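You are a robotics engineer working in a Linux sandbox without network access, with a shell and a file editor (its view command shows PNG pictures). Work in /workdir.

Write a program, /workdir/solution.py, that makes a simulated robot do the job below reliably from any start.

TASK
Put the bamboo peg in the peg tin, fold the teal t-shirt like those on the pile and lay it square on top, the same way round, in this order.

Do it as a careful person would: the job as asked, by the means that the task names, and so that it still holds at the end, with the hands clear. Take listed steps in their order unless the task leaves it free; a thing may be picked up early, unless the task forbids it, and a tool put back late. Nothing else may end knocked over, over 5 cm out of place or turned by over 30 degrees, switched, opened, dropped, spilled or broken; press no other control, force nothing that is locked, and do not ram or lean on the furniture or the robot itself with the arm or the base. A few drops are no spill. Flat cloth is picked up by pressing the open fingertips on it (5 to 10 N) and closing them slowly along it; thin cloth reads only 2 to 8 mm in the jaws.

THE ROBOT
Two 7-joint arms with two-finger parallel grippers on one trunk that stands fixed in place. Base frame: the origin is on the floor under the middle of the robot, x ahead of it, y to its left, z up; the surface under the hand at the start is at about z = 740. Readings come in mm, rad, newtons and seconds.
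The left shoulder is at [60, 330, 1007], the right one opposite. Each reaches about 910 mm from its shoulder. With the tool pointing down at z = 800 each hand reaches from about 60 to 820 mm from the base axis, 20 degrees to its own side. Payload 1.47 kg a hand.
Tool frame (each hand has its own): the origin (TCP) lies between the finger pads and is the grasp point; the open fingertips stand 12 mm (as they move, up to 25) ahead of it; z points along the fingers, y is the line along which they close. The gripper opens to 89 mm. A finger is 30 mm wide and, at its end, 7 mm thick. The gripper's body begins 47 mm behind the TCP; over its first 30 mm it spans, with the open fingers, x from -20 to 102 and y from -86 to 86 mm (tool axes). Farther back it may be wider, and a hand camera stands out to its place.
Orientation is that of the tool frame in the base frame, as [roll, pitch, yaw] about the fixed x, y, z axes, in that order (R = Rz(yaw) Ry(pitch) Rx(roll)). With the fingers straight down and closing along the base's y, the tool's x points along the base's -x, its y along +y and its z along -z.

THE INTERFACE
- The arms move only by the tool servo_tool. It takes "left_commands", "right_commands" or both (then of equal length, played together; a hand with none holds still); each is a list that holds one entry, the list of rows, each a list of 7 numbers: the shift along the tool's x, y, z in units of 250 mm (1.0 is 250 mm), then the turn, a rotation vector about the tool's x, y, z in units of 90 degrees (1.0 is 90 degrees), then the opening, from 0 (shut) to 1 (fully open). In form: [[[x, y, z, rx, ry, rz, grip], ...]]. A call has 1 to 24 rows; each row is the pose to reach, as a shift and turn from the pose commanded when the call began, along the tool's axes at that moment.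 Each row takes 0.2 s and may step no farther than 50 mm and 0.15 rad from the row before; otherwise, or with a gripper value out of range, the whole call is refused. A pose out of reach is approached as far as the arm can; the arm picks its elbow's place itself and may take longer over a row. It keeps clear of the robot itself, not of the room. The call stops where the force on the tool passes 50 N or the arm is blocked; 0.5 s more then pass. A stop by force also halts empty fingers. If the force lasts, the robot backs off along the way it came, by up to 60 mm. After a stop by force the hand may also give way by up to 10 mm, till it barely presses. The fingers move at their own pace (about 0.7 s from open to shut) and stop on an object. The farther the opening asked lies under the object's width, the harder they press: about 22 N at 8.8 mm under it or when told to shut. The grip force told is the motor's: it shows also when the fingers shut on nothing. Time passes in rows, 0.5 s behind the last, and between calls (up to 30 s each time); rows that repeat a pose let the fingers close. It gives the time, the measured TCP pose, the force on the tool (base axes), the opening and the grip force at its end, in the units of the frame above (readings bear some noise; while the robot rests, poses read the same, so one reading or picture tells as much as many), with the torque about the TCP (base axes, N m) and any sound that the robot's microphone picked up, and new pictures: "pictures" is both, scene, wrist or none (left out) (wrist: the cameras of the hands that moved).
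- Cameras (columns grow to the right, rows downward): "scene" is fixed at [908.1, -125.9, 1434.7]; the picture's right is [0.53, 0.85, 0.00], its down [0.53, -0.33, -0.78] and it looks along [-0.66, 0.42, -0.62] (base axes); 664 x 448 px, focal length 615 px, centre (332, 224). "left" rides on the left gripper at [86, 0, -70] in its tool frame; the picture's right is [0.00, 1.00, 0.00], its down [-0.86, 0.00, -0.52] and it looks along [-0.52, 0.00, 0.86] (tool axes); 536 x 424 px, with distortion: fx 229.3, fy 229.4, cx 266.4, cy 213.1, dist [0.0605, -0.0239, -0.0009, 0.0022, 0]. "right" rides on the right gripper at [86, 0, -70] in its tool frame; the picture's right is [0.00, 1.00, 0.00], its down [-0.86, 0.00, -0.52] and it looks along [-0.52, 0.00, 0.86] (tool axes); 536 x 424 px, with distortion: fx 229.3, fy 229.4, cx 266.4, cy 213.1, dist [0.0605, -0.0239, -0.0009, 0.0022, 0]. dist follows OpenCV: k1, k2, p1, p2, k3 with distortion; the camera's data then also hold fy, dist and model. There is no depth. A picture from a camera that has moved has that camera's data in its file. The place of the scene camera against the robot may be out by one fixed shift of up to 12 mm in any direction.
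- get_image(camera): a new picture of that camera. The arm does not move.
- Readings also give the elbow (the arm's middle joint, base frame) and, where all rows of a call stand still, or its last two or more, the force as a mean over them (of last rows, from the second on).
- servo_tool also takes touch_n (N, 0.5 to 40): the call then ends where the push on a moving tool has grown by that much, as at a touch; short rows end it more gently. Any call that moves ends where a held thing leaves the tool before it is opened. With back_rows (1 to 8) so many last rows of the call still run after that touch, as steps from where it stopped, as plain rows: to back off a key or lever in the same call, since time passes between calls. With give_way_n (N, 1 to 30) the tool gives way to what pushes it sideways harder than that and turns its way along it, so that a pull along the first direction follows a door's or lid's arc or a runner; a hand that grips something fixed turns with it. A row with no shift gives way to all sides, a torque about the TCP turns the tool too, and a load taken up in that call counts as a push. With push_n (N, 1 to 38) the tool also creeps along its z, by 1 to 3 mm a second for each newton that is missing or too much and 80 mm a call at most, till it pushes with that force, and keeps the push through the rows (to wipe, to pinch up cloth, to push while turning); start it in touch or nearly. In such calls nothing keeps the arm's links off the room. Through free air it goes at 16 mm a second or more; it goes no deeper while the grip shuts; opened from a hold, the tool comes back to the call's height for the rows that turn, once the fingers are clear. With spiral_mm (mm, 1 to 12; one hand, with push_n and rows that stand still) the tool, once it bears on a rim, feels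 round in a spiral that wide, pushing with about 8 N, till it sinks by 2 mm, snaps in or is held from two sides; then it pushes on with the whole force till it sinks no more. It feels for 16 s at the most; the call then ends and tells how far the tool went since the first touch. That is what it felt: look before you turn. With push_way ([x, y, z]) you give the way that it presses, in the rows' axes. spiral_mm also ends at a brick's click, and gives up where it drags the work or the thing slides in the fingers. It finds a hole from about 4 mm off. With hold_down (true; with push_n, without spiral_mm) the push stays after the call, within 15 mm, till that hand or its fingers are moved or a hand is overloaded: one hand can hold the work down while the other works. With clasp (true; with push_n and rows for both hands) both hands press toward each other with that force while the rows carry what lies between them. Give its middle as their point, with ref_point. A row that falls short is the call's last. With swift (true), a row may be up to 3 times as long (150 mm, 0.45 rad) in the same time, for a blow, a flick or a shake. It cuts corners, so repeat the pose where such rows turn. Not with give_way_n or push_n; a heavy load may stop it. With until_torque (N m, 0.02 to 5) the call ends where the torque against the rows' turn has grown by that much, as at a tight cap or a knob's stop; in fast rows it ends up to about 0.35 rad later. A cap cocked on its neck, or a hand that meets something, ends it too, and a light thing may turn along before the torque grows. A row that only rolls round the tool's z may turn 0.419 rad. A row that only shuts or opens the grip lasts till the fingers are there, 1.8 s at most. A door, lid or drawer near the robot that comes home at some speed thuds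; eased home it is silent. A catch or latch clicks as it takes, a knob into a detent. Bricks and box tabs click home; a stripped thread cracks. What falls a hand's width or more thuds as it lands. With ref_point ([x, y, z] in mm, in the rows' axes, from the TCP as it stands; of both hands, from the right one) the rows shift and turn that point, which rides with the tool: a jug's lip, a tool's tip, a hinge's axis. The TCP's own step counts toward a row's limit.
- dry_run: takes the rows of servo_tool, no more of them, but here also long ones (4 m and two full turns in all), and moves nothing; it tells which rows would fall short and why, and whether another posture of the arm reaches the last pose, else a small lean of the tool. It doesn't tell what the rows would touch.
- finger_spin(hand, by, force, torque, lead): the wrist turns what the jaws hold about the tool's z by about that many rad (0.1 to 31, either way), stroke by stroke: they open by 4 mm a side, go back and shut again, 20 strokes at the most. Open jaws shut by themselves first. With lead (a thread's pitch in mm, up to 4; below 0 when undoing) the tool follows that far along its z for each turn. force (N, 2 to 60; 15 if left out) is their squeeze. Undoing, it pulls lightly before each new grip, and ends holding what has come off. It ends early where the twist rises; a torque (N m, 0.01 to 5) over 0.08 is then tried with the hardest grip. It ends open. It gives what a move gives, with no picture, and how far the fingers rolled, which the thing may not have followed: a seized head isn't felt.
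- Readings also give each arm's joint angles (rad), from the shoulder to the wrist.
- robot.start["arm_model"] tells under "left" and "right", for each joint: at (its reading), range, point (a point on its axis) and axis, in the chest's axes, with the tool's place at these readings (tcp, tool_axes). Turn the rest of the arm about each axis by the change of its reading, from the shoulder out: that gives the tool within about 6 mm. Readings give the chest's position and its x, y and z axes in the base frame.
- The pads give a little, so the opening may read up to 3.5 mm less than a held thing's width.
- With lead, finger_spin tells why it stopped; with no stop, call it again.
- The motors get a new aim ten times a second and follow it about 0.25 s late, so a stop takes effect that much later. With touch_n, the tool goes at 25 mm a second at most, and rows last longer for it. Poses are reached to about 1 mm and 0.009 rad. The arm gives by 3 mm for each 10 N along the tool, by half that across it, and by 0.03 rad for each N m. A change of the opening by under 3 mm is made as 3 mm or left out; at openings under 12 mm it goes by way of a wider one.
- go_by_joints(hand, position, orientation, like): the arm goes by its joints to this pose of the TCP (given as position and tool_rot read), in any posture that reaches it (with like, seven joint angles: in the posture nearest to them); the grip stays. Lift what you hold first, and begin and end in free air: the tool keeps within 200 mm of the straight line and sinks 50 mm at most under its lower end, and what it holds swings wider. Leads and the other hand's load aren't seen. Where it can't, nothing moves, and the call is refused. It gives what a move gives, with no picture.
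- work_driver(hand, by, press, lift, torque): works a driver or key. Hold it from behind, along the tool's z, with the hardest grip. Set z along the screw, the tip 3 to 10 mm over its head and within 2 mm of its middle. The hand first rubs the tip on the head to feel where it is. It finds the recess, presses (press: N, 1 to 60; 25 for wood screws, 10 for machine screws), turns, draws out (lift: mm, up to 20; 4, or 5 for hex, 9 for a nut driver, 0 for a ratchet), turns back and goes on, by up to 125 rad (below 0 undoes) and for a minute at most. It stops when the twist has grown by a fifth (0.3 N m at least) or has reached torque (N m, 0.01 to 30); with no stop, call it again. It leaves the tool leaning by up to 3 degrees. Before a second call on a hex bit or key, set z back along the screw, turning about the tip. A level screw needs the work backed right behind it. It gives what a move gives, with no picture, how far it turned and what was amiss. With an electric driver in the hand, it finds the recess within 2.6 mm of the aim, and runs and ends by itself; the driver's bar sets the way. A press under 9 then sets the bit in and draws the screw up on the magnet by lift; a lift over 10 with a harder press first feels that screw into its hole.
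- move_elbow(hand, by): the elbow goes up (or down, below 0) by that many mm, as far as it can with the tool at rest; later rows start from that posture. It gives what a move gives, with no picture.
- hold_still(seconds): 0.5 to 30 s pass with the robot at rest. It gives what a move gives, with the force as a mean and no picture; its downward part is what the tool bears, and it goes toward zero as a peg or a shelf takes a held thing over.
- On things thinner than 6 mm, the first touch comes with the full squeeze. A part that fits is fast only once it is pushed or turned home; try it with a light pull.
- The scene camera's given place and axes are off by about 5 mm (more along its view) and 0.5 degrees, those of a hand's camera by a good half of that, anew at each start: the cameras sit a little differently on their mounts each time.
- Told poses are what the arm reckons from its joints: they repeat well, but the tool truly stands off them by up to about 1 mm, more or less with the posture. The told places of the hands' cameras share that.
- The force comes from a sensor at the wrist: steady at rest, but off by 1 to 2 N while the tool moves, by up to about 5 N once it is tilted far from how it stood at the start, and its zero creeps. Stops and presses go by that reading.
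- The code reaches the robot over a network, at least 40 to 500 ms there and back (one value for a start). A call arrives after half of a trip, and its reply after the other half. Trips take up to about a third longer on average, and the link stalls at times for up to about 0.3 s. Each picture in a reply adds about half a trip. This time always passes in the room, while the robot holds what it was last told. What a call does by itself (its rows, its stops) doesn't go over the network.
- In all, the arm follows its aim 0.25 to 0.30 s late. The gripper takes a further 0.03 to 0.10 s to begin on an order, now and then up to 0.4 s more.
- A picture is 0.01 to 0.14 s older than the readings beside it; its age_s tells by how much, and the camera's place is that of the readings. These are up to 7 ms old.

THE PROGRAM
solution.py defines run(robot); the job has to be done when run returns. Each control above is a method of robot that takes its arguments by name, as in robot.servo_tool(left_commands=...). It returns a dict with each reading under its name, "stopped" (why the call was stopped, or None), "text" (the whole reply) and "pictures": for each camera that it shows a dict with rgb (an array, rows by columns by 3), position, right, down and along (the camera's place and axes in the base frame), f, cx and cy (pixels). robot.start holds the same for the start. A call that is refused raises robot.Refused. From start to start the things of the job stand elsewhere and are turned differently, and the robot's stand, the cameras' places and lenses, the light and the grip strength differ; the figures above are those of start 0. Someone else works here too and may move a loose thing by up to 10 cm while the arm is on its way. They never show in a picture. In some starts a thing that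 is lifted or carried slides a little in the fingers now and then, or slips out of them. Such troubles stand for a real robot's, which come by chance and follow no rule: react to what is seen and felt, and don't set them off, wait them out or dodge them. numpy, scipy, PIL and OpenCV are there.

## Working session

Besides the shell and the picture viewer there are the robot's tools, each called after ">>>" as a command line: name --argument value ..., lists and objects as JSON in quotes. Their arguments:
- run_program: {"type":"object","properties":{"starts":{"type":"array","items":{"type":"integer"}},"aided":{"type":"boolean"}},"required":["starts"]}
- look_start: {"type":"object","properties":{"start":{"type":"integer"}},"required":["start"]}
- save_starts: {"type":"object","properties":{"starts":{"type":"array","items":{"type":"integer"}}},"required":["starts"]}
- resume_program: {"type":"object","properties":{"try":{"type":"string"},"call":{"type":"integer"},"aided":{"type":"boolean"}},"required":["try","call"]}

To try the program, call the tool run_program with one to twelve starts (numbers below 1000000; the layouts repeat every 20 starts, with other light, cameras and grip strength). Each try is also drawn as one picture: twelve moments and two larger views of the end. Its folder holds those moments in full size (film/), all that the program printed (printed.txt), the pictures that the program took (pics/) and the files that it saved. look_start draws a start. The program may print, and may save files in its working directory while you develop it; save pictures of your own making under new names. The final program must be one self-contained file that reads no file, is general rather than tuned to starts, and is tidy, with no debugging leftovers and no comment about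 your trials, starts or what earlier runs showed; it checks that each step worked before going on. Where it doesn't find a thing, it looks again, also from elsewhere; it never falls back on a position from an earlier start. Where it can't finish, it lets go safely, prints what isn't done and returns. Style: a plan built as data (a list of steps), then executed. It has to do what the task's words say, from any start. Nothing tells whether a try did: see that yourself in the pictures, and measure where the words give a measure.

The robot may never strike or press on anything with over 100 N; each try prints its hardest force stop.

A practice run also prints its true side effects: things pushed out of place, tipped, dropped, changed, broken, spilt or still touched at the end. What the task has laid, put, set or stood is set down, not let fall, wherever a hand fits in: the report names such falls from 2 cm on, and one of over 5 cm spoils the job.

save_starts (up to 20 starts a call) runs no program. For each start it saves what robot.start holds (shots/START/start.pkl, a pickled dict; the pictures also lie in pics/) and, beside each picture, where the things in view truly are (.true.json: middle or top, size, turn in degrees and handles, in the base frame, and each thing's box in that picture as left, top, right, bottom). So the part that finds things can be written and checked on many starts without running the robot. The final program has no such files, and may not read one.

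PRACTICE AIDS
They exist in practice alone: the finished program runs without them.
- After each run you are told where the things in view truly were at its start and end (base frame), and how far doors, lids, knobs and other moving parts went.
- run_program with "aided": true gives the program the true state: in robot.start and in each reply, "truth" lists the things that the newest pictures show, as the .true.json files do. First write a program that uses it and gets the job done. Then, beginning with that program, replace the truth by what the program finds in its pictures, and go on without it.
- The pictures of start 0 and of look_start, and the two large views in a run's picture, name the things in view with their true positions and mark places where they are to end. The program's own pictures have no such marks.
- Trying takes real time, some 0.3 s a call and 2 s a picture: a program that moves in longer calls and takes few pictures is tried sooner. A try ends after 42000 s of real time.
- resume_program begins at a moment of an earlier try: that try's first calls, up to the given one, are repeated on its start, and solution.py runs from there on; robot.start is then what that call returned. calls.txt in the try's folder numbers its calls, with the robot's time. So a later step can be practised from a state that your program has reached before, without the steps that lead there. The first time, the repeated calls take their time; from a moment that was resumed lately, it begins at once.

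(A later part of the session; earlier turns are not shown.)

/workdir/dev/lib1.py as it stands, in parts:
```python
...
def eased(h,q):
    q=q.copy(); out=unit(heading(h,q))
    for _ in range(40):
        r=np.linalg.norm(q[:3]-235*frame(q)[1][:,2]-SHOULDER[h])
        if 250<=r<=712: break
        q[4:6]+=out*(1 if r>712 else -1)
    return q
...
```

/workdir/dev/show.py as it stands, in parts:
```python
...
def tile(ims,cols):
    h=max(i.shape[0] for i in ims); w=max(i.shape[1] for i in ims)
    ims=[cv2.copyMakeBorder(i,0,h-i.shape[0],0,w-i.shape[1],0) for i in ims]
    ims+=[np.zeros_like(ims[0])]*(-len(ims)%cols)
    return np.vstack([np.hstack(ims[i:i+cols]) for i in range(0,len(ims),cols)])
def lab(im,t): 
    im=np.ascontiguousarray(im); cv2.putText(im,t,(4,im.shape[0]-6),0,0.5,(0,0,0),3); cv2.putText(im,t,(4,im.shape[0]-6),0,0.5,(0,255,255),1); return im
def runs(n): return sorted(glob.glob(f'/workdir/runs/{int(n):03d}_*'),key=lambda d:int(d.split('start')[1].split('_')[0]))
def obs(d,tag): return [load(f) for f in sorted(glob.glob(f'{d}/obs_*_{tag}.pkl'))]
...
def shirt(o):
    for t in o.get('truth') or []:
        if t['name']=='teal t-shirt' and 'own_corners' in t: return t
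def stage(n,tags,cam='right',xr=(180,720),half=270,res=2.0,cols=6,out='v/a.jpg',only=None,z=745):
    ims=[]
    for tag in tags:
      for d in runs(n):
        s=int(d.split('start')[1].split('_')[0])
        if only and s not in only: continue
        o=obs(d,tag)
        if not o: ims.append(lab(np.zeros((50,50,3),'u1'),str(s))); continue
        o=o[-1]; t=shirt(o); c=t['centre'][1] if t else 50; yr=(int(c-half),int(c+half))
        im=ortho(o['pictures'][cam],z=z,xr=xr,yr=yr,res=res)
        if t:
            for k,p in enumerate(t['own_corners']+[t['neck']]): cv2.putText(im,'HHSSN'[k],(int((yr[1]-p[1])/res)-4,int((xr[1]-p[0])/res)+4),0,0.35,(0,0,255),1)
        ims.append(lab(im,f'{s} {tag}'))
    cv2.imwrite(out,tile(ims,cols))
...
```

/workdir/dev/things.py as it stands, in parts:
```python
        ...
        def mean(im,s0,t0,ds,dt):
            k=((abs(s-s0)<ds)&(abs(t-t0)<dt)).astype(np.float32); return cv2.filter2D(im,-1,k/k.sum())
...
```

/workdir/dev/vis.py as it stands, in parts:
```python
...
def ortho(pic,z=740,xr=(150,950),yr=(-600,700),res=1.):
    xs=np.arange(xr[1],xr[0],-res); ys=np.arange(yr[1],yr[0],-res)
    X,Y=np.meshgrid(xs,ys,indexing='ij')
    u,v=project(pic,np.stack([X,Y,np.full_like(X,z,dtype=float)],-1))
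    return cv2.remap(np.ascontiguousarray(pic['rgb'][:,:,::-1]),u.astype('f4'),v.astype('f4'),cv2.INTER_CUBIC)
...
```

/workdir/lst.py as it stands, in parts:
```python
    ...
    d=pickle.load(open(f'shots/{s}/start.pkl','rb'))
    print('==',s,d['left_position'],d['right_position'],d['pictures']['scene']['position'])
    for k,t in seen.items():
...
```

```bash
cd /workdir; sed -i 's/250<=r<=712/250<=r<=688/; s/(1 if r>712 else -1)/(1 if r>688 else -1)/' dev/lib1.py; cat dev/lib1.py dev/see.py dev/things.py dev/common.py dev/e5.py > solution.py; python3 dev/fake.py 123 125 127 128 129 126 124 2>&1 | cut -c1-200; grep -E '^[0-9]' /tmp/fake/000_start124/log.txt | sed -E 's/ wall=[0-9]+//; s/F\[[^]]*\]//g; s/(w[0-9]+)\.[0-9]*/\1/g' | cut -c1-80
```

```text
start 123
   time 145 calls 53
start 125
   time 138 calls 50
start 127
   time 144 calls 54
start 128
   time 140 calls 50
start 129
   time 144 calls 53
start 126
   time 149 calls 54
start 124
   time 149 calls 55
1 [joints] t=3.0 l:[470, 330, 1170]  w88 r:[463, 5, 1063]  w88 
2 [joints] t=6.0 l:[470, 330, 1170]  w88 r:[470, -230, 1170]  w88 
3 [survey] t=6.9 l:[470, 330, 1170]  w88 r:[470, -230, 1170]  w88 
4 [turn] t=12.2 l:[340, 260, 1000]  w71 r:[451, 21, 900]  w48 
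5 [heap_pre] t=13.5 l:[340, 260, 1000]  w71 r:[451, 21, 830]  w48 
6 [heap_close] t=16.4 l:[340, 260, 1000]  w71 r:[451, 21, 740]  w4 
7 [lift] t=21.9 l:[340, 260, 1000]  w71 r:[433, -10, 1329]  w4 
8 [lift] t=25.0 l:[340, 260, 1000]  w71 r:[430, -10, 1470]  w4 
10 [hangB] t=27.8 l:[510, 260, 1000]  w71 r:[430, -10, 1470]  w4 
11 [near] t=29.3 l:[391, 125, 1026]  w71 r:[430, -10, 1470]  w4 
12 [catch] t=31.6 l:[391, 22, 999]  w4 r:[430, -10, 1470]  w4 
13 [spread] t=34.7 l:[470, 427, 1170]  w4 r:[470, -20, 1170]  w4 
14 [lay1] t=38.6 l:[300, 436, 762]  w4 r:[300, -29, 762]  w4 
15 [rel1] t=40.5 l:[300, 451, 842]  w39 r:[300, -41, 842]  w39 
16 [look1] t=43.8 l:[490, 274, 1150]  w88 r:[490, -26, 1150]  w88 
17 [shoulders_pre] t=46.3 l:[542, 177, 830]  w44 r:[311, -99, 830]  w44 
18 [shoulders_close] t=49.2 l:[526, 191, 740]  w4 r:[294, -85, 740]  w4 
19 [shup] t=53.3 l:[651, 334, 1102]  w4 r:[676, -23, 1102]  w4 
20 [lay2] t=57.0 l:[288, 309, 750]  w4 r:[313, -48, 750]  w4 
21 [rel2] t=58.9 l:[261, 307, 830]  w35 r:[286, -50, 830]  w35 
22 [look2] t=62.2 l:[490, 274, 1150]  w88 r:[490, -26, 1150]  w88 
23 [park] t=64.3 l:[490, 274, 1150]  w88 r:[470, -226, 960]  w39 
24 [sleeve_pre] t=66.8 l:[347, 360, 830]  w39 r:[470, -226, 960]  w39 
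25 [sleeve_close] t=69.7 l:[339, 342, 740]  w4 r:[470, -226, 960]  w39 
26 [sleeve_in] t=72.2 l:[356, 105, 760]  w4 r:[470, -226, 960]  w39 
27 [sleeve_rel] t=74.1 l:[358, 77, 840]  w35 r:[470, -226, 960]  w39 
28 [hem_pre] t=76.6 l:[606, 310, 830]  w39 r:[470, -226, 960]  w39 
29 [hem_close] t=79.5 l:[607, 291, 740]  w4 r:[470, -226, 960]  w39 
30 [hem_in] t=81.4 l:[614, 193, 754]  w4 r:[470, -226, 960]  w39 
31 [hem_rel] t=83.3 l:[616, 165, 834]  w35 r:[470, -226, 960]  w39 
32 [park] t=85.8 l:[470, 474, 960]  w39 r:[470, -226, 960]  w39 
33 [sleeve_pre] t=87.7 l:[470, 474, 960]  w39 r:[378, -90, 830]  w39 
34 [sleeve_close] t=90.6 l:[470, 474, 960]  w39 r:[368, -74, 740]  w4 
35 [sleeve_in] t=93.1 l:[470, 474, 960]  w39 r:[352, 163, 760]  w4 
36 [sleeve_rel] t=95.0 l:[470, 474, 960]  w39 r:[350, 191, 840]  w35 
37 [hem_pre] t=97.5 l:[470, 474, 960]  w39 r:[628, -5, 830]  w39 
38 [hem_close] t=100.4 l:[470, 474, 960]  w39 r:[627, 14, 740]  w4 
39 [hem_in] t=102.3 l:[470, 474, 960]  w39 r:[620, 112, 754]  w4 
40 [hem_rel] t=104.2 l:[470, 474, 960]  w39 r:[618, 140, 834]  w35 
41 [look3] t=106.7 l:[490, 274, 1150]  w88 r:[490, -26, 1150]  w88 
42 [park] t=108.8 l:[470, 474, 960]  w39 r:[490, -26, 1150]  w88 
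43 [end_pre] t=111.5 l:[470, 474, 960]  w39 r:[617, 152, 830]  w75 
44 [end_close] t=114.4 l:[470, 474, 960]  w39 r:[617, 152, 740]  w4 
45 [half] t=117.7 l:[470, 474, 960]  w39 r:[255, 127, 768]  w4 
46 [half_rel] t=119.6 l:[470, 474, 960]  w39 r:[227, 125, 848]  w35 
47 [look4] t=122.3 l:[420, 274, 1150]  w88 r:[420, -26, 1150]  w88 
48 [park] t=124.4 l:[470, 474, 960]  w39 r:[420, -26, 1150]  w88 
49 [packet_pre] t=127.9 l:[470, 474, 960]  w39 r:[245, 126, 756]  w66 
50 [packet_close] t=130.2 l:[470, 474, 960]  w39 r:[276, 129, 756]  w4 
51 [packetup] t=132.7 l:[470, 474, 960]  w39 r:[396, 137, 970]  w4 
52 [watch] t=136.4 l:[396, 397, 960]  w88 r:[396, 137, 970]  w4 
53 [overpile] t=139.9 l:[396, 397, 960]  w88 r:[314, -225, 970]  w4 
54 [place] t=142.8 l:[396, 397, 960]  w88 r:[470, -193, 807]  w4 
55 [place_rel] t=144.7 l:[396, 397, 960]  w88 r:[540, -178, 887]  w44 
56 [final] t=149.0 l:[430, 219, 1000]  w88 r:[449, -197, 1060]  w88 
```

>>> run_program --starts '[120,121,122,123,124,125,126,127,128,129,136,140]' --aided true

```text
start 120: the program ran to its end; ended at 200 s after 62 calls; force stops 0; side effects: none; picture: runs/007_start120/film.png
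truly, at the start (base frame, mm): bamboo peg middle [325.0, 359.0, 748.0], turned 177.0 degrees; peg tin top [519.0, 447.0, 744.0], turned -115.0 degrees; teal t-shirt middle [403.0, 114.0, 772.0], its own corners (two of the hem, then the upper outer ends) [[324.0, 110.0, 741.0], [396.0, 118.0, 741.0], [452.0, 16.0, 741.0], [348.0, 191.0, 741.0]], the middle of its top edge [487.0, 92.0, 745.0], 21% lying open; peg tin middle [519.0, 447.0, 760.0], turned -115.0 degrees
truly, at the end (base frame, mm): bamboo peg middle [325.0, 359.0, 748.0], turned 177.0 degrees; peg tin top [519.0, 447.0, 744.0], turned -115.0 degrees; teal t-shirt middle [370.0, -344.0, 822.0], its own corners (two of the hem, then the upper outer ends) [[454.0, -355.0, 815.0], [372.0, -259.0, 799.0], [317.0, -292.0, 817.0], [412.0, -334.0, 828.0]], the middle of its top edge [411.0, -373.0, 809.0], 15% lying open; folded teal t-shirt middle [388.0, -375.0, 780.0], turned -113.0 degrees; folded teal t-shirt middle [393.0, -381.0, 759.0], turned -116.0 degrees; shirt board middle [393.0, -381.0, 744.0], turned -115.0 degrees

start 121: the program ran to its end; ended at 172 s after 56 calls; force stops 0; side effects: none; picture: runs/007_start121/film.png
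truly, at the start (base frame, mm): bamboo peg middle [354.0, 323.0, 748.0], turned -78.0 degrees; peg tin top [517.0, 337.0, 744.0], turned -103.0 degrees; teal t-shirt middle [403.0, 14.0, 772.0], its own corners (two of the hem, then the upper outer ends) [[324.0, 10.0, 741.0], [396.0, 18.0, 741.0], [452.0, -84.0, 741.0], [348.0, 91.0, 741.0]], the middle of its top edge [487.0, -8.0, 745.0], 21% lying open; peg tin middle [517.0, 337.0, 760.0], turned -103.0 degrees
truly, at the end (base frame, mm): bamboo peg middle [354.0, 323.0, 748.0], turned -78.0 degrees; peg tin top [517.0, 337.0, 744.0], turned -103.0 degrees; teal t-shirt middle [340.0, -439.0, 807.0], its own corners (two of the hem, then the upper outer ends) [[404.0, -429.0, 849.0], [429.0, -492.0, 792.0], [268.0, -452.0, 797.0], [244.0, -451.0, 754.0]], the middle of its top edge [444.0, -428.0, 811.0], 30% lying open; folded teal t-shirt middle [381.0, -447.0, 780.0], turned -91.0 degrees; folded teal t-shirt middle [391.0, -457.0, 759.0], turned -94.0 degrees; shirt board middle [387.0, -451.0, 744.0], turned -92.0 degrees; peg tin middle [517.0, 337.0, 760.0], turned -103.0 degrees

start 122: the program crashed; ended at 129 s after 42 calls; force stops 0; side effects: none; picture: runs/007_start122/film.png
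truly, at the start (base frame, mm): bamboo peg middle [328.0, 426.0, 748.0], turned -56.0 degrees; peg tin top [445.0, 389.0, 744.0], turned -88.0 degrees; teal t-shirt middle [403.0, 114.0, 772.0], its own corners (two of the hem, then the upper outer ends) [[324.0, 110.0, 741.0], [396.0, 118.0, 741.0], [452.0, 16.0, 741.0], [348.0, 191.0, 741.0]], the middle of its top edge [487.0, 92.0, 745.0], 21% lying open; peg tin middle [445.0, 389.0, 760.0], turned -88.0 degrees
truly, at the end (base frame, mm): bamboo peg middle [328.0, 426.0, 748.0], turned -56.0 degrees; peg tin top [445.0, 389.0, 744.0], turned -88.0 degrees; teal t-shirt middle [467.0, 152.0, 758.0], its own corners (two of the hem, then the upper outer ends) [[440.0, 311.0, 742.0], [493.0, 133.0, 741.0], [566.0, 301.0, 752.0], [313.0, 24.0, 780.0]], the middle of its top edge [419.0, 147.0, 782.0], 34% lying open
Traceback (most recent call last):
  File "solution.py", line 475, in run
    again=[(h,k,(k*st[abs(st[:,0]-hs+10)<8,1]).max()) for h,k in (('left',1),('right',-1)) if not FAKE]; again=[x for x in again if x[2]>T+30]
                ~~~~~~~~~~~~~~~~~~~~~~~~~~~~~~~~~~^^
ValueError: zero-size array to reduction operation maximum which has no identity

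start 123: the program crashed; ended at 127 s after 41 calls; force stops 0; side effects: none; picture: runs/007_start123/film.png
truly, at the start (base frame, mm): bamboo peg middle [338.0, 303.0, 748.0], turned 50.0 degrees; peg tin top [501.0, 314.0, 744.0], turned -91.0 degrees; teal t-shirt middle [403.0, 14.0, 772.0], its own corners (two of the hem, then the upper outer ends) [[324.0, 10.0, 741.0], [396.0, 18.0, 741.0], [452.0, -84.0, 741.0], [348.0, 91.0, 741.0]], the middle of its top edge [487.0, -8.0, 745.0], 21% lying open; peg tin middle [501.0, 314.0, 760.0], turned -91.0 degrees
truly, at the end (base frame, mm): bamboo peg middle [338.0, 303.0, 748.0], turned 50.0 degrees; peg tin top [501.0, 314.0, 744.0], turned -91.0 degrees; teal t-shirt middle [435.0, -13.0, 753.0], its own corners (two of the hem, then the upper outer ends) [[423.0, 92.0, 755.0], [591.0, 109.0, 750.0], [469.0, -122.0, 763.0], [490.0, -77.0, 750.0]], the middle of its top edge [415.0, -49.0, 782.0], 45% lying open
Traceback (most recent call last):
  File "solution.py", line 475, in run
    again=[(h,k,(k*st[abs(st[:,0]-hs+10)<8,1]).max()) for h,k in (('left',1),('right',-1)) if not FAKE]; again=[x for x in again if x[2]>T+30]
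                ~~~~~~~~~~~~~~~~~~~~~~~~~~~~~~~~~~^^
ValueError: zero-size array to reduction operation maximum which has no identity

start 124: the program crashed; ended at 125 s after 42 calls; force stops 0; side effects: none; picture: runs/007_start124/film.png
truly, at the start (base frame, mm): bamboo peg middle [325.0, 427.0, 748.0], turned 99.0 degrees; peg tin top [441.0, 375.0, 744.0], turned 62.0 degrees; teal t-shirt middle [403.0, 114.0, 772.0], its own corners (two of the hem, then the upper outer ends) [[324.0, 110.0, 741.0], [396.0, 118.0, 741.0], [452.0, 16.0, 741.0], [348.0, 191.0, 741.0]], the middle of its top edge [487.0, 92.0, 745.0], 21% lying open; folded teal t-shirt middle [426.0, -201.0, 780.0], turned -77.0 degrees; folded teal t-shirt middle [439.0, -200.0, 759.0], turned -80.0 degrees; shirt board middle [433.0, -203.0, 744.0], turned -78.0 degrees; peg tin middle [441.0, 375.0, 760.0], turned 62.0 degrees
truly, at the end (base frame, mm): bamboo peg middle [325.0, 427.0, 748.0], turned 99.0 degrees; peg tin top [441.0, 375.0, 744.0], turned 62.0 degrees; teal t-shirt middle [364.0, 144.0, 754.0], its own corners (two of the hem, then the upper outer ends) [[563.0, 226.0, 749.0], [452.0, -2.0, 751.0], [331.0, 168.0, 775.0], [304.0, 359.0, 741.0]], the middle of its top edge [253.0, 113.0, 742.0], 48% lying open; folded teal t-shirt middle [416.0, -181.0, 780.0], turned -74.0 degrees; peg tin middle [441.0, 375.0, 760.0], turned 62.0 degrees; folded teal t-shirt middle [427.0, -174.0, 759.0], turned -78.0 degrees
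Traceback (most recent call last):
  File "solution.py", line 475, in run
    again=[(h,k,(k*st[abs(st[:,0]-hs+10)<8,1]).max()) for h,k in (('left',1),('right',-1)) if not FAKE]; again=[x for x in again if x[2]>T+30]
                ~~~~~~~~~~~~~~~~~~~~~~~~~~~~~~~~~~^^
ValueError: zero-size array to reduction operation maximum which has no identity

start 125: the program crashed; ended at 130 s after 38 calls; force stops 0; side effects: none; picture: runs/007_start125/film.png
truly, at the start (base frame, mm): bamboo peg middle [354.0, 397.0, 748.0], turned -103.0 degrees; peg tin top [525.0, 398.0, 744.0], turned -111.0 degrees; teal t-shirt middle [403.0, 114.0, 772.0], its own corners (two of the hem, then the upper outer ends) [[324.0, 110.0, 741.0], [396.0, 118.0, 741.0], [452.0, 16.0, 741.0], [348.0, 191.0, 741.0]], the middle of its top edge [487.0, 92.0, 745.0], 21% lying open; peg tin middle [525.0, 398.0, 760.0], turned -111.0 degrees
truly, at the end (base frame, mm): bamboo peg middle [354.0, 397.0, 748.0], turned -103.0 degrees; peg tin top [525.0, 398.0, 744.0], turned -111.0 degrees; teal t-shirt middle [460.0, 114.0, 756.0], its own corners (two of the hem, then the upper outer ends) [[502.0, 244.0, 770.0], [479.0, 76.0, 742.0], [594.0, 233.0, 743.0], [302.0, 45.0, 761.0]], the middle of its top edge [408.0, 132.0, 778.0], 36% lying open
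Traceback (most recent call last):
  File "solution.py", line 475, in run
    again=[(h,k,(k*st[abs(st[:,0]-hs+10)<8,1]).max()) for h,k in (('left',1),('right',-1)) if not FAKE]; again=[x for x in again if x[2]>T+30]
                ~~~~~~~~~~~~~~~~~~~~~~~~~~~~~~~~~~^^
ValueError: zero-size array to reduction operation maximum which has no identity

start 126: the program ran to its end; ended at 193 s after 67 calls; force stops 0; side effects: none; picture: runs/007_start126/film.png
truly, at the start (base frame, mm): bamboo peg middle [323.0, 403.0, 748.0], turned -102.0 degrees; peg tin top [452.0, 324.0, 744.0], turned 63.0 degrees; teal t-shirt middle [403.0, 64.0, 772.0], its own corners (two of the hem, then the upper outer ends) [[324.0, 60.0, 741.0], [396.0, 68.0, 741.0], [452.0, -34.0, 741.0], [348.0, 141.0, 741.0]], the middle of its top edge [487.0, 42.0, 745.0], 21% lying open; peg tin middle [452.0, 324.0, 760.0], turned 63.0 degrees
truly, at the end (base frame, mm): bamboo peg middle [323.0, 403.0, 748.0], turned -102.0 degrees; peg tin top [452.0, 324.0, 744.0], turned 63.0 degrees; teal t-shirt middle [299.0, -179.0, 772.0], its own corners (two of the hem, then the upper outer ends) [[399.0, -266.0, 796.0], [303.0, -246.0, 793.0], [343.0, -118.0, 762.0], [271.0, -99.0, 745.0]], the middle of its top edge [301.0, -98.0, 753.0], 29% lying open; folded teal t-shirt middle [361.0, -297.0, 780.0], turned -71.0 degrees; folded teal t-shirt middle [374.0, -298.0, 759.0], turned -73.0 degrees; peg tin middle [452.0, 324.0, 760.0], turned 63.0 degrees; shirt board middle [369.0, -298.0, 744.0], turned -72.0 degrees

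start 127: the program crashed; ended at 53 s after 18 calls; force stops 0; side effects: none; picture: runs/007_start127/film.png
truly, at the start (base frame, mm): bamboo peg middle [349.0, 324.0, 748.0], turned -75.0 degrees; peg tin top [468.0, 387.0, 744.0], turned -120.0 degrees; teal t-shirt middle [403.0, 64.0, 772.0], its own corners (two of the hem, then the upper outer ends) [[324.0, 60.0, 741.0], [396.0, 68.0, 741.0], [452.0, -34.0, 741.0], [348.0, 141.0, 741.0]], the middle of its top edge [487.0, 42.0, 745.0], 21% lying open; peg tin middle [468.0, 387.0, 760.0], turned -120.0 degrees
truly, at the end (base frame, mm): bamboo peg middle [349.0, 324.0, 748.0], turned -75.0 degrees; peg tin top [468.0, 387.0, 744.0], turned -120.0 degrees; teal t-shirt middle [376.0, 93.0, 753.0], its own corners (two of the hem, then the upper outer ends) [[305.0, 295.0, 741.0], [344.0, 181.0, 770.0], [292.0, -128.0, 759.0], [534.0, 239.0, 747.0]], the middle of its top edge [481.0, -18.0, 742.0], 48% lying open; peg tin middle [468.0, 387.0, 760.0], turned -120.0 degrees
Traceback (most recent call last):
  File "solution.py", line 464, in run
    lay_across(b,span); V=look(b,'look1'); sg=shoulder_lay(b,V,tg); pose=b.spot
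                                              ~~~~~~~~~~~~^^^^^^^^
  File "solution.py", line 394, in shoulder_lay
    pinch(b,'shoulders',**{h:(P((*p,0),wrap(angle(n)+90,-90+a,180),g=.5),n) for h,(p,n) in zip(HANDS,G)})
    ~~~~~^^^^^^^^^^^^^^^^^^^^^^^^^^^^^^^^^^^^^^^^^^^^^^^^^^^^^^^^^^^^^^^^^^^^^^^^^^^^^^^^^^^^^^^^^^^^^^^^
  File "solution.py", line 345, in pinch
    b.play(rows,tag+'_close',pictures='wrist')
    ~~~~~~^^^^^^^^^^^^^^^^^^^^^^^^^^^^^^^^^^^^
  File "solution.py", line 87, in play
    s.last=s.r.servo_tool(**cmd,**kw); short=False
           ~~~~~~~~~~~~~~^^^^^^^^^^^^
Refused: row 1 steps farther than a row can; nothing moved

start 128: the program ran to its end; ended at 159 s after 52 calls; force stops 0; side effects: none; picture: runs/007_start128/film.png
truly, at the start (base frame, mm): bamboo peg middle [325.0, 281.0, 748.0], turned -90.0 degrees; peg tin top [466.0, 277.0, 744.0], turned -86.0 degrees; teal t-shirt middle [403.0, 14.0, 772.0], its own corners (two of the hem, then the upper outer ends) [[324.0, 10.0, 741.0], [396.0, 18.0, 741.0], [452.0, -84.0, 741.0], [348.0, 91.0, 741.0]], the middle of its top edge [487.0, -8.0, 745.0], 21% lying open; peg tin middle [466.0, 277.0, 760.0], turned -86.0 degrees
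truly, at the end (base frame, mm): bamboo peg middle [325.0, 281.0, 748.0], turned -90.0 degrees; peg tin top [466.0, 277.0, 744.0], turned -86.0 degrees; teal t-shirt middle [459.0, -452.0, 809.0], its own corners (two of the hem, then the upper outer ends) [[399.0, -378.0, 837.0], [545.0, -510.0, 742.0], [438.0, -524.0, 827.0], [413.0, -375.0, 822.0]], the middle of its top edge [491.0, -459.0, 795.0], 20% lying open; folded teal t-shirt middle [371.0, -454.0, 780.0], turned -99.0 degrees; folded teal t-shirt middle [379.0, -469.0, 759.0], turned -102.0 degrees; shirt board middle [377.0, -459.0, 744.0], turned -100.0 degrees; peg tin middle [466.0, 277.0, 760.0], turned -86.0 degrees

start 129: the program ran to its end; ended at 167 s after 55 calls; force stops 1, the hardest at 59 N; side effects: none; picture: runs/007_start129/film.png
truly, at the start (base frame, mm): bamboo peg middle [344.0, 447.0, 748.0], turned 44.0 degrees; peg tin top [491.0, 437.0, 744.0], turned -128.0 degrees; teal t-shirt middle [403.0, 114.0, 772.0], its own corners (two of the hem, then the upper outer ends) [[324.0, 110.0, 741.0], [396.0, 118.0, 741.0], [452.0, 16.0, 741.0], [348.0, 191.0, 741.0]], the middle of its top edge [487.0, 92.0, 745.0], 21% lying open; peg tin middle [491.0, 437.0, 760.0], turned -128.0 degrees
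truly, at the end (base frame, mm): bamboo peg middle [344.0, 447.0, 748.0], turned 44.0 degrees; peg tin top [491.0, 437.0, 744.0], turned -128.0 degrees; teal t-shirt middle [374.0, -359.0, 812.0], its own corners (two of the hem, then the upper outer ends) [[440.0, -302.0, 792.0], [318.0, -340.0, 792.0], [463.0, -363.0, 799.0], [428.0, -375.0, 827.0]], the middle of its top edge [315.0, -353.0, 803.0], 21% lying open; folded teal t-shirt middle [373.0, -366.0, 780.0], turned -74.0 degrees; folded teal t-shirt middle [386.0, -365.0, 759.0], turned -77.0 degrees; shirt board middle [380.0, -367.0, 744.0], turned -75.0 degrees

start 136: the program ran to its end; ended at 179 s after 57 calls; force stops 0; side effects: none; picture: runs/007_start136/film.png
truly, at the start (base frame, mm): bamboo peg middle [350.0, 458.0, 748.0], turned 87.0 degrees; peg tin top [490.0, 411.0, 744.0], turned -97.0 degrees; teal t-shirt middle [403.0, 114.0, 772.0], its own corners (two of the hem, then the upper outer ends) [[324.0, 110.0, 741.0], [396.0, 118.0, 741.0], [452.0, 16.0, 741.0], [348.0, 191.0, 741.0]], the middle of its top edge [487.0, 92.0, 745.0], 21% lying open; peg tin middle [490.0, 411.0, 760.0], turned -97.0 degrees
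truly, at the end (base frame, mm): bamboo peg middle [350.0, 458.0, 748.0], turned 87.0 degrees; peg tin top [490.0, 411.0, 744.0], turned -97.0 degrees; teal t-shirt middle [342.0, -258.0, 778.0], its own corners (two of the hem, then the upper outer ends) [[444.0, -65.0, 742.0], [299.0, -222.0, 741.0], [464.0, -412.0, 804.0], [186.0, -220.0, 751.0]], the middle of its top edge [282.0, -313.0, 784.0], 35% lying open; folded teal t-shirt middle [405.0, -344.0, 780.0], turned -111.0 degrees; folded teal t-shirt middle [411.0, -351.0, 759.0], turned -114.0 degrees; shirt board middle [410.0, -350.0, 744.0], turned -112.0 degrees; peg tin middle [490.0, 411.0, 760.0], turned -97.0 degrees

start 140: the program ran to its end; ended at 186 s after 56 calls; force stops 0; side effects: none; picture: runs/007_start140/film.png
truly, at the start (base frame, mm): bamboo peg middle [325.0, 359.0, 748.0], turned 177.0 degrees; peg tin top [519.0, 447.0, 744.0], turned -115.0 degrees; teal t-shirt middle [403.0, 114.0, 772.0], its own corners (two of the hem, then the upper outer ends) [[324.0, 110.0, 741.0], [396.0, 118.0, 741.0], [452.0, 16.0, 741.0], [348.0, 191.0, 741.0]], the middle of its top edge [487.0, 92.0, 745.0], 21% lying open; peg tin middle [519.0, 447.0, 760.0], turned -115.0 degrees
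truly, at the end (base frame, mm): bamboo peg middle [325.0, 359.0, 748.0], turned 177.0 degrees; peg tin top [519.0, 447.0, 744.0], turned -115.0 degrees; teal t-shirt middle [485.0, 137.0, 757.0], its own corners (two of the hem, then the upper outer ends) [[521.0, 252.0, 748.0], [458.0, 125.0, 742.0], [641.0, 127.0, 764.0], [327.0, -6.0, 741.0]], the middle of its top edge [434.0, 152.0, 762.0], 31% lying open; folded teal t-shirt middle [388.0, -375.0, 780.0], turned -113.0 degrees; folded teal t-shirt middle [393.0, -381.0, 759.0], turned -116.0 degrees; shirt board middle [393.0, -381.0, 744.0], turned -115.0 degrees
```

```bash
cd /workdir; cat >> dev/show.py <<'E'
def looks(n,tags,only=None,xr=(170,760),half=300,res=2.0,cols=6,out='v/a.jpg',z=746,per_run=False):
    ims=[]; R=[d for d in runs(n) if not only or int(d.split('start')[1].split('_')[0]) in only]
    for d,tag in ([(d,t) for d in R for t in tags] if per_run else [(d,t) for t in tags for d in R]):
        s=d.split('start')[1]; o=obs(d,tag)
        if not o: ims.append(lab(np.zeros((50,90,3),'u1'),s)); continue
        o=o[-1]; t=shirt(o); c=(o['left_position'][1]+o['right_position'][1])/2; yr=(int(c-half),int(c+half))
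        A,B=[ortho(o['pictures'][k],z=z,xr=xr,yr=yr,res=res) for k in('left','right')]; A=(A*min(1.6,120/A[:,:,1].mean())).clip(0,255).astype('u1'); B=(B*min(1.6,120/B[:,:,1].mean())).clip(0,255).astype('u1')
        im=np.hstack([A[:,:A.shape[1]//2],B[:,A.shape[1]//2:]])
        if t:
            for k,p in enumerate(t['own_corners']+[t['neck']]): cv2.putText(im,'HHSsN'[k],(int((yr[1]-p[1])/res)-4,int((xr[1]-p[0])/res)+4),0,0.35,(0,0,255),1)
        ims.append(lab(im,f'{s} {tag}'))
    cv2.imwrite(out,tile(ims,cols))
E
python3 -c "
import sys; sys.path.insert(0,'dev')
from show import *
looks(7,['look1','look2'])"; for d in runs/007_*; do echo -n "${d##*start} "; head -1 $d/log.txt | tr -d "\n'"; grep -E 'tips|CHEAT|aim|^fit' $d/log.txt | sed 's/array//g' | tr -s ' ' | tr '\n' ';'; echo; done
```

```text
120 (rot, 165, sh, mid, 408, 88, loops, (x, 0.55, 9))tips [([431.9, 118.5, 978.5]), ([ 486.4, -31.6, 1002.5]), ([392.9, -7.9, 998. ])]; CHEAT [431.9 118.5 978.5] [386. 10. 992.];aim [388.6 10.3 994.9] true [385. 11. 992.];fit 0.095 [496.9 -96. 145.4] [-173.4 -276.9];fit 0.172 [ 504.7 -187. 94.6] [-82.6 123.5];
121 (rot, 150, hs, mid, 408, 84, edge, (x, 0.75, 9))tips [([463.1, -10.1, 998.4]), ([439.1, 64.5, 988.2])];aim [434.7 64.4 986.4] true [433. 46. 985.];fit 0.071 [ 503. -177.6 143.2] [-172.7 -265. ];fit 0.128 [242.6 -34.9 7.7] [-77.8 240.5];
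122 (rot, 180, sh, top, 408, 84, single, (y, 0.9, 9))tips [([379.5, -14.7, 996.9]), ([427.7, 129.7, 978. ]), ([ 481.2, -20.2, 1005.4])]; CHEAT [427.7 129.7 978. ] [381. -14. 994.];aim [376. -13.7 994.8] true [381. -14. 994.];fit 0.073 [497.3 -87.5 142.1] [-173.6 -277. ];fit 0.498 [649.9 71.9 158.1] [-111.8 -308.7];
123 (norot, 165, sh, low, 408, 88, edge, (x, 0.55, 14))tips [([449.8, 2.8, 992.1])]; CHEAT [449.8 2.8 992.1] [413. 89. 989.];aim [412.7 88.9 987.6] true [412. 88. 988.];fit 0.312 [138.8 35.8 350.8] [-168.9 -316.9];fit 0.079 [ 321.2 -226.3 68. ] [ 177.2 -324. ];
124 (rot, 180, sh, mid, 408, 84, single_y, (x, 0.75, 9))tips [([389.4, -48.2, 989.4]), ([422.4, 71.5, 980.9])]; CHEAT [422.4 71.5 980.9] [390. -51. 991.];aim [388.2 -51.1 989.8] true [390. -52. 991.];fit 0.081 [164.4 118.8 -0.7] [-175.3 -292.7];fit 0.117 [119.6 144.9 351. ] [ 187.9 -293.9];
125 (rot, 195, sh, direct, 408, 84, loops, (x, 0.75, 14))tips [([432.1, 110.6, 978.3]), ([476.2, -14.6, 998.1]), ([407. , 25.3, 991.1])]; CHEAT [432.1 110.6 978.3] [405. 30. 985.];aim [412.2 31.5 994.5] true [405. 30. 985.];fit 0.104 [ 503.5 -142.5 147.8] [-174.3 -272.6];
126 (rot, 165, sh, mid, 370, 80, edge, (x, 0.55, 9))tips [([431.9, 117.4, 976.6]), ([480. , -18.5, 999.3]), ([401.1, 18.7, 990.8])]; CHEAT [431.9 117.4 976.6] [401. 5. 987.];aim [402.6 5.5 991.5] true [401. 4. 986.];fit 0.062 [498.2 -57.2 142.3] [-174.4 -277.1];fit 0.124 [201.6 83.3 -0.9] [ 180.1 -279.6];
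127 (norot, 180, sh, mid, 370, 84, single_y, (y, 0.6, 9))tips [([459.6, -74.2, 987.1])];aim [459.6 -74.2 987.1] true [491. -51. 972.];fit 0.29 [558.4 242.2 253. ] [-18. 462.2];
128 (rot, 165, sh, direct, 408, 88, edge, (y, 0.9, 14))tips [([473. , -23.1, 993.5]), ([363.9, 28.2, 987.2])];aim [362.2 28. 985.3] true [360. 24. 986.];fit 0.06 [ 493.2 -219.7 143.8] [-175.8 -260.4];
129 (norot, 150, hs, top, 370, 88, loops, (x, 0.65, 9))tips [([409.4, -4.3, 993.5])]; CHEAT [409.4 -4.3 993.5] [436. 105. 988.];aim [439.5 106.1 995.3] true [435. 103. 987.];fit 0.279 [499.2 -83.7 134.1] [-172.9 -313.5];fit 0.489 [695.4 235.9 169.7] [ 79.7 356.2];
136 (rot, 180, hs, low, 408, 84, single, (x, 0.65, 14))tips [([ 459.1, -89.1, 1008.7]), ([417. , 74.4, 988.1]), ([ 396.7, 9.2, 1007. ])]; CHEAT [417. 74.4 988.1] [397. 24. 998.];aim [ 392.5 25.6 1007.9] true [397. 23. 998.];fit 0.072 [493.6 -66.2 142.7] [-173.5 -280.6];fit 0.514 [307.7 273.9 320.9] [-128.5 -402. ];
140 (norot, 195, sh, top, 408, 80, loops, (y, 0.6, 14))tips [([502.9, 40.3, 990.6]), ([392.8, 27.6, 998.6])];aim [510.7 40.3 979.2] true [507. 37. 985.];fit 0.312 [502.6 -64.4 134.6] [-179.8 -317.1];fit 0.554 [659.3 94. 160.2] [-109.7 -311.2];
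```

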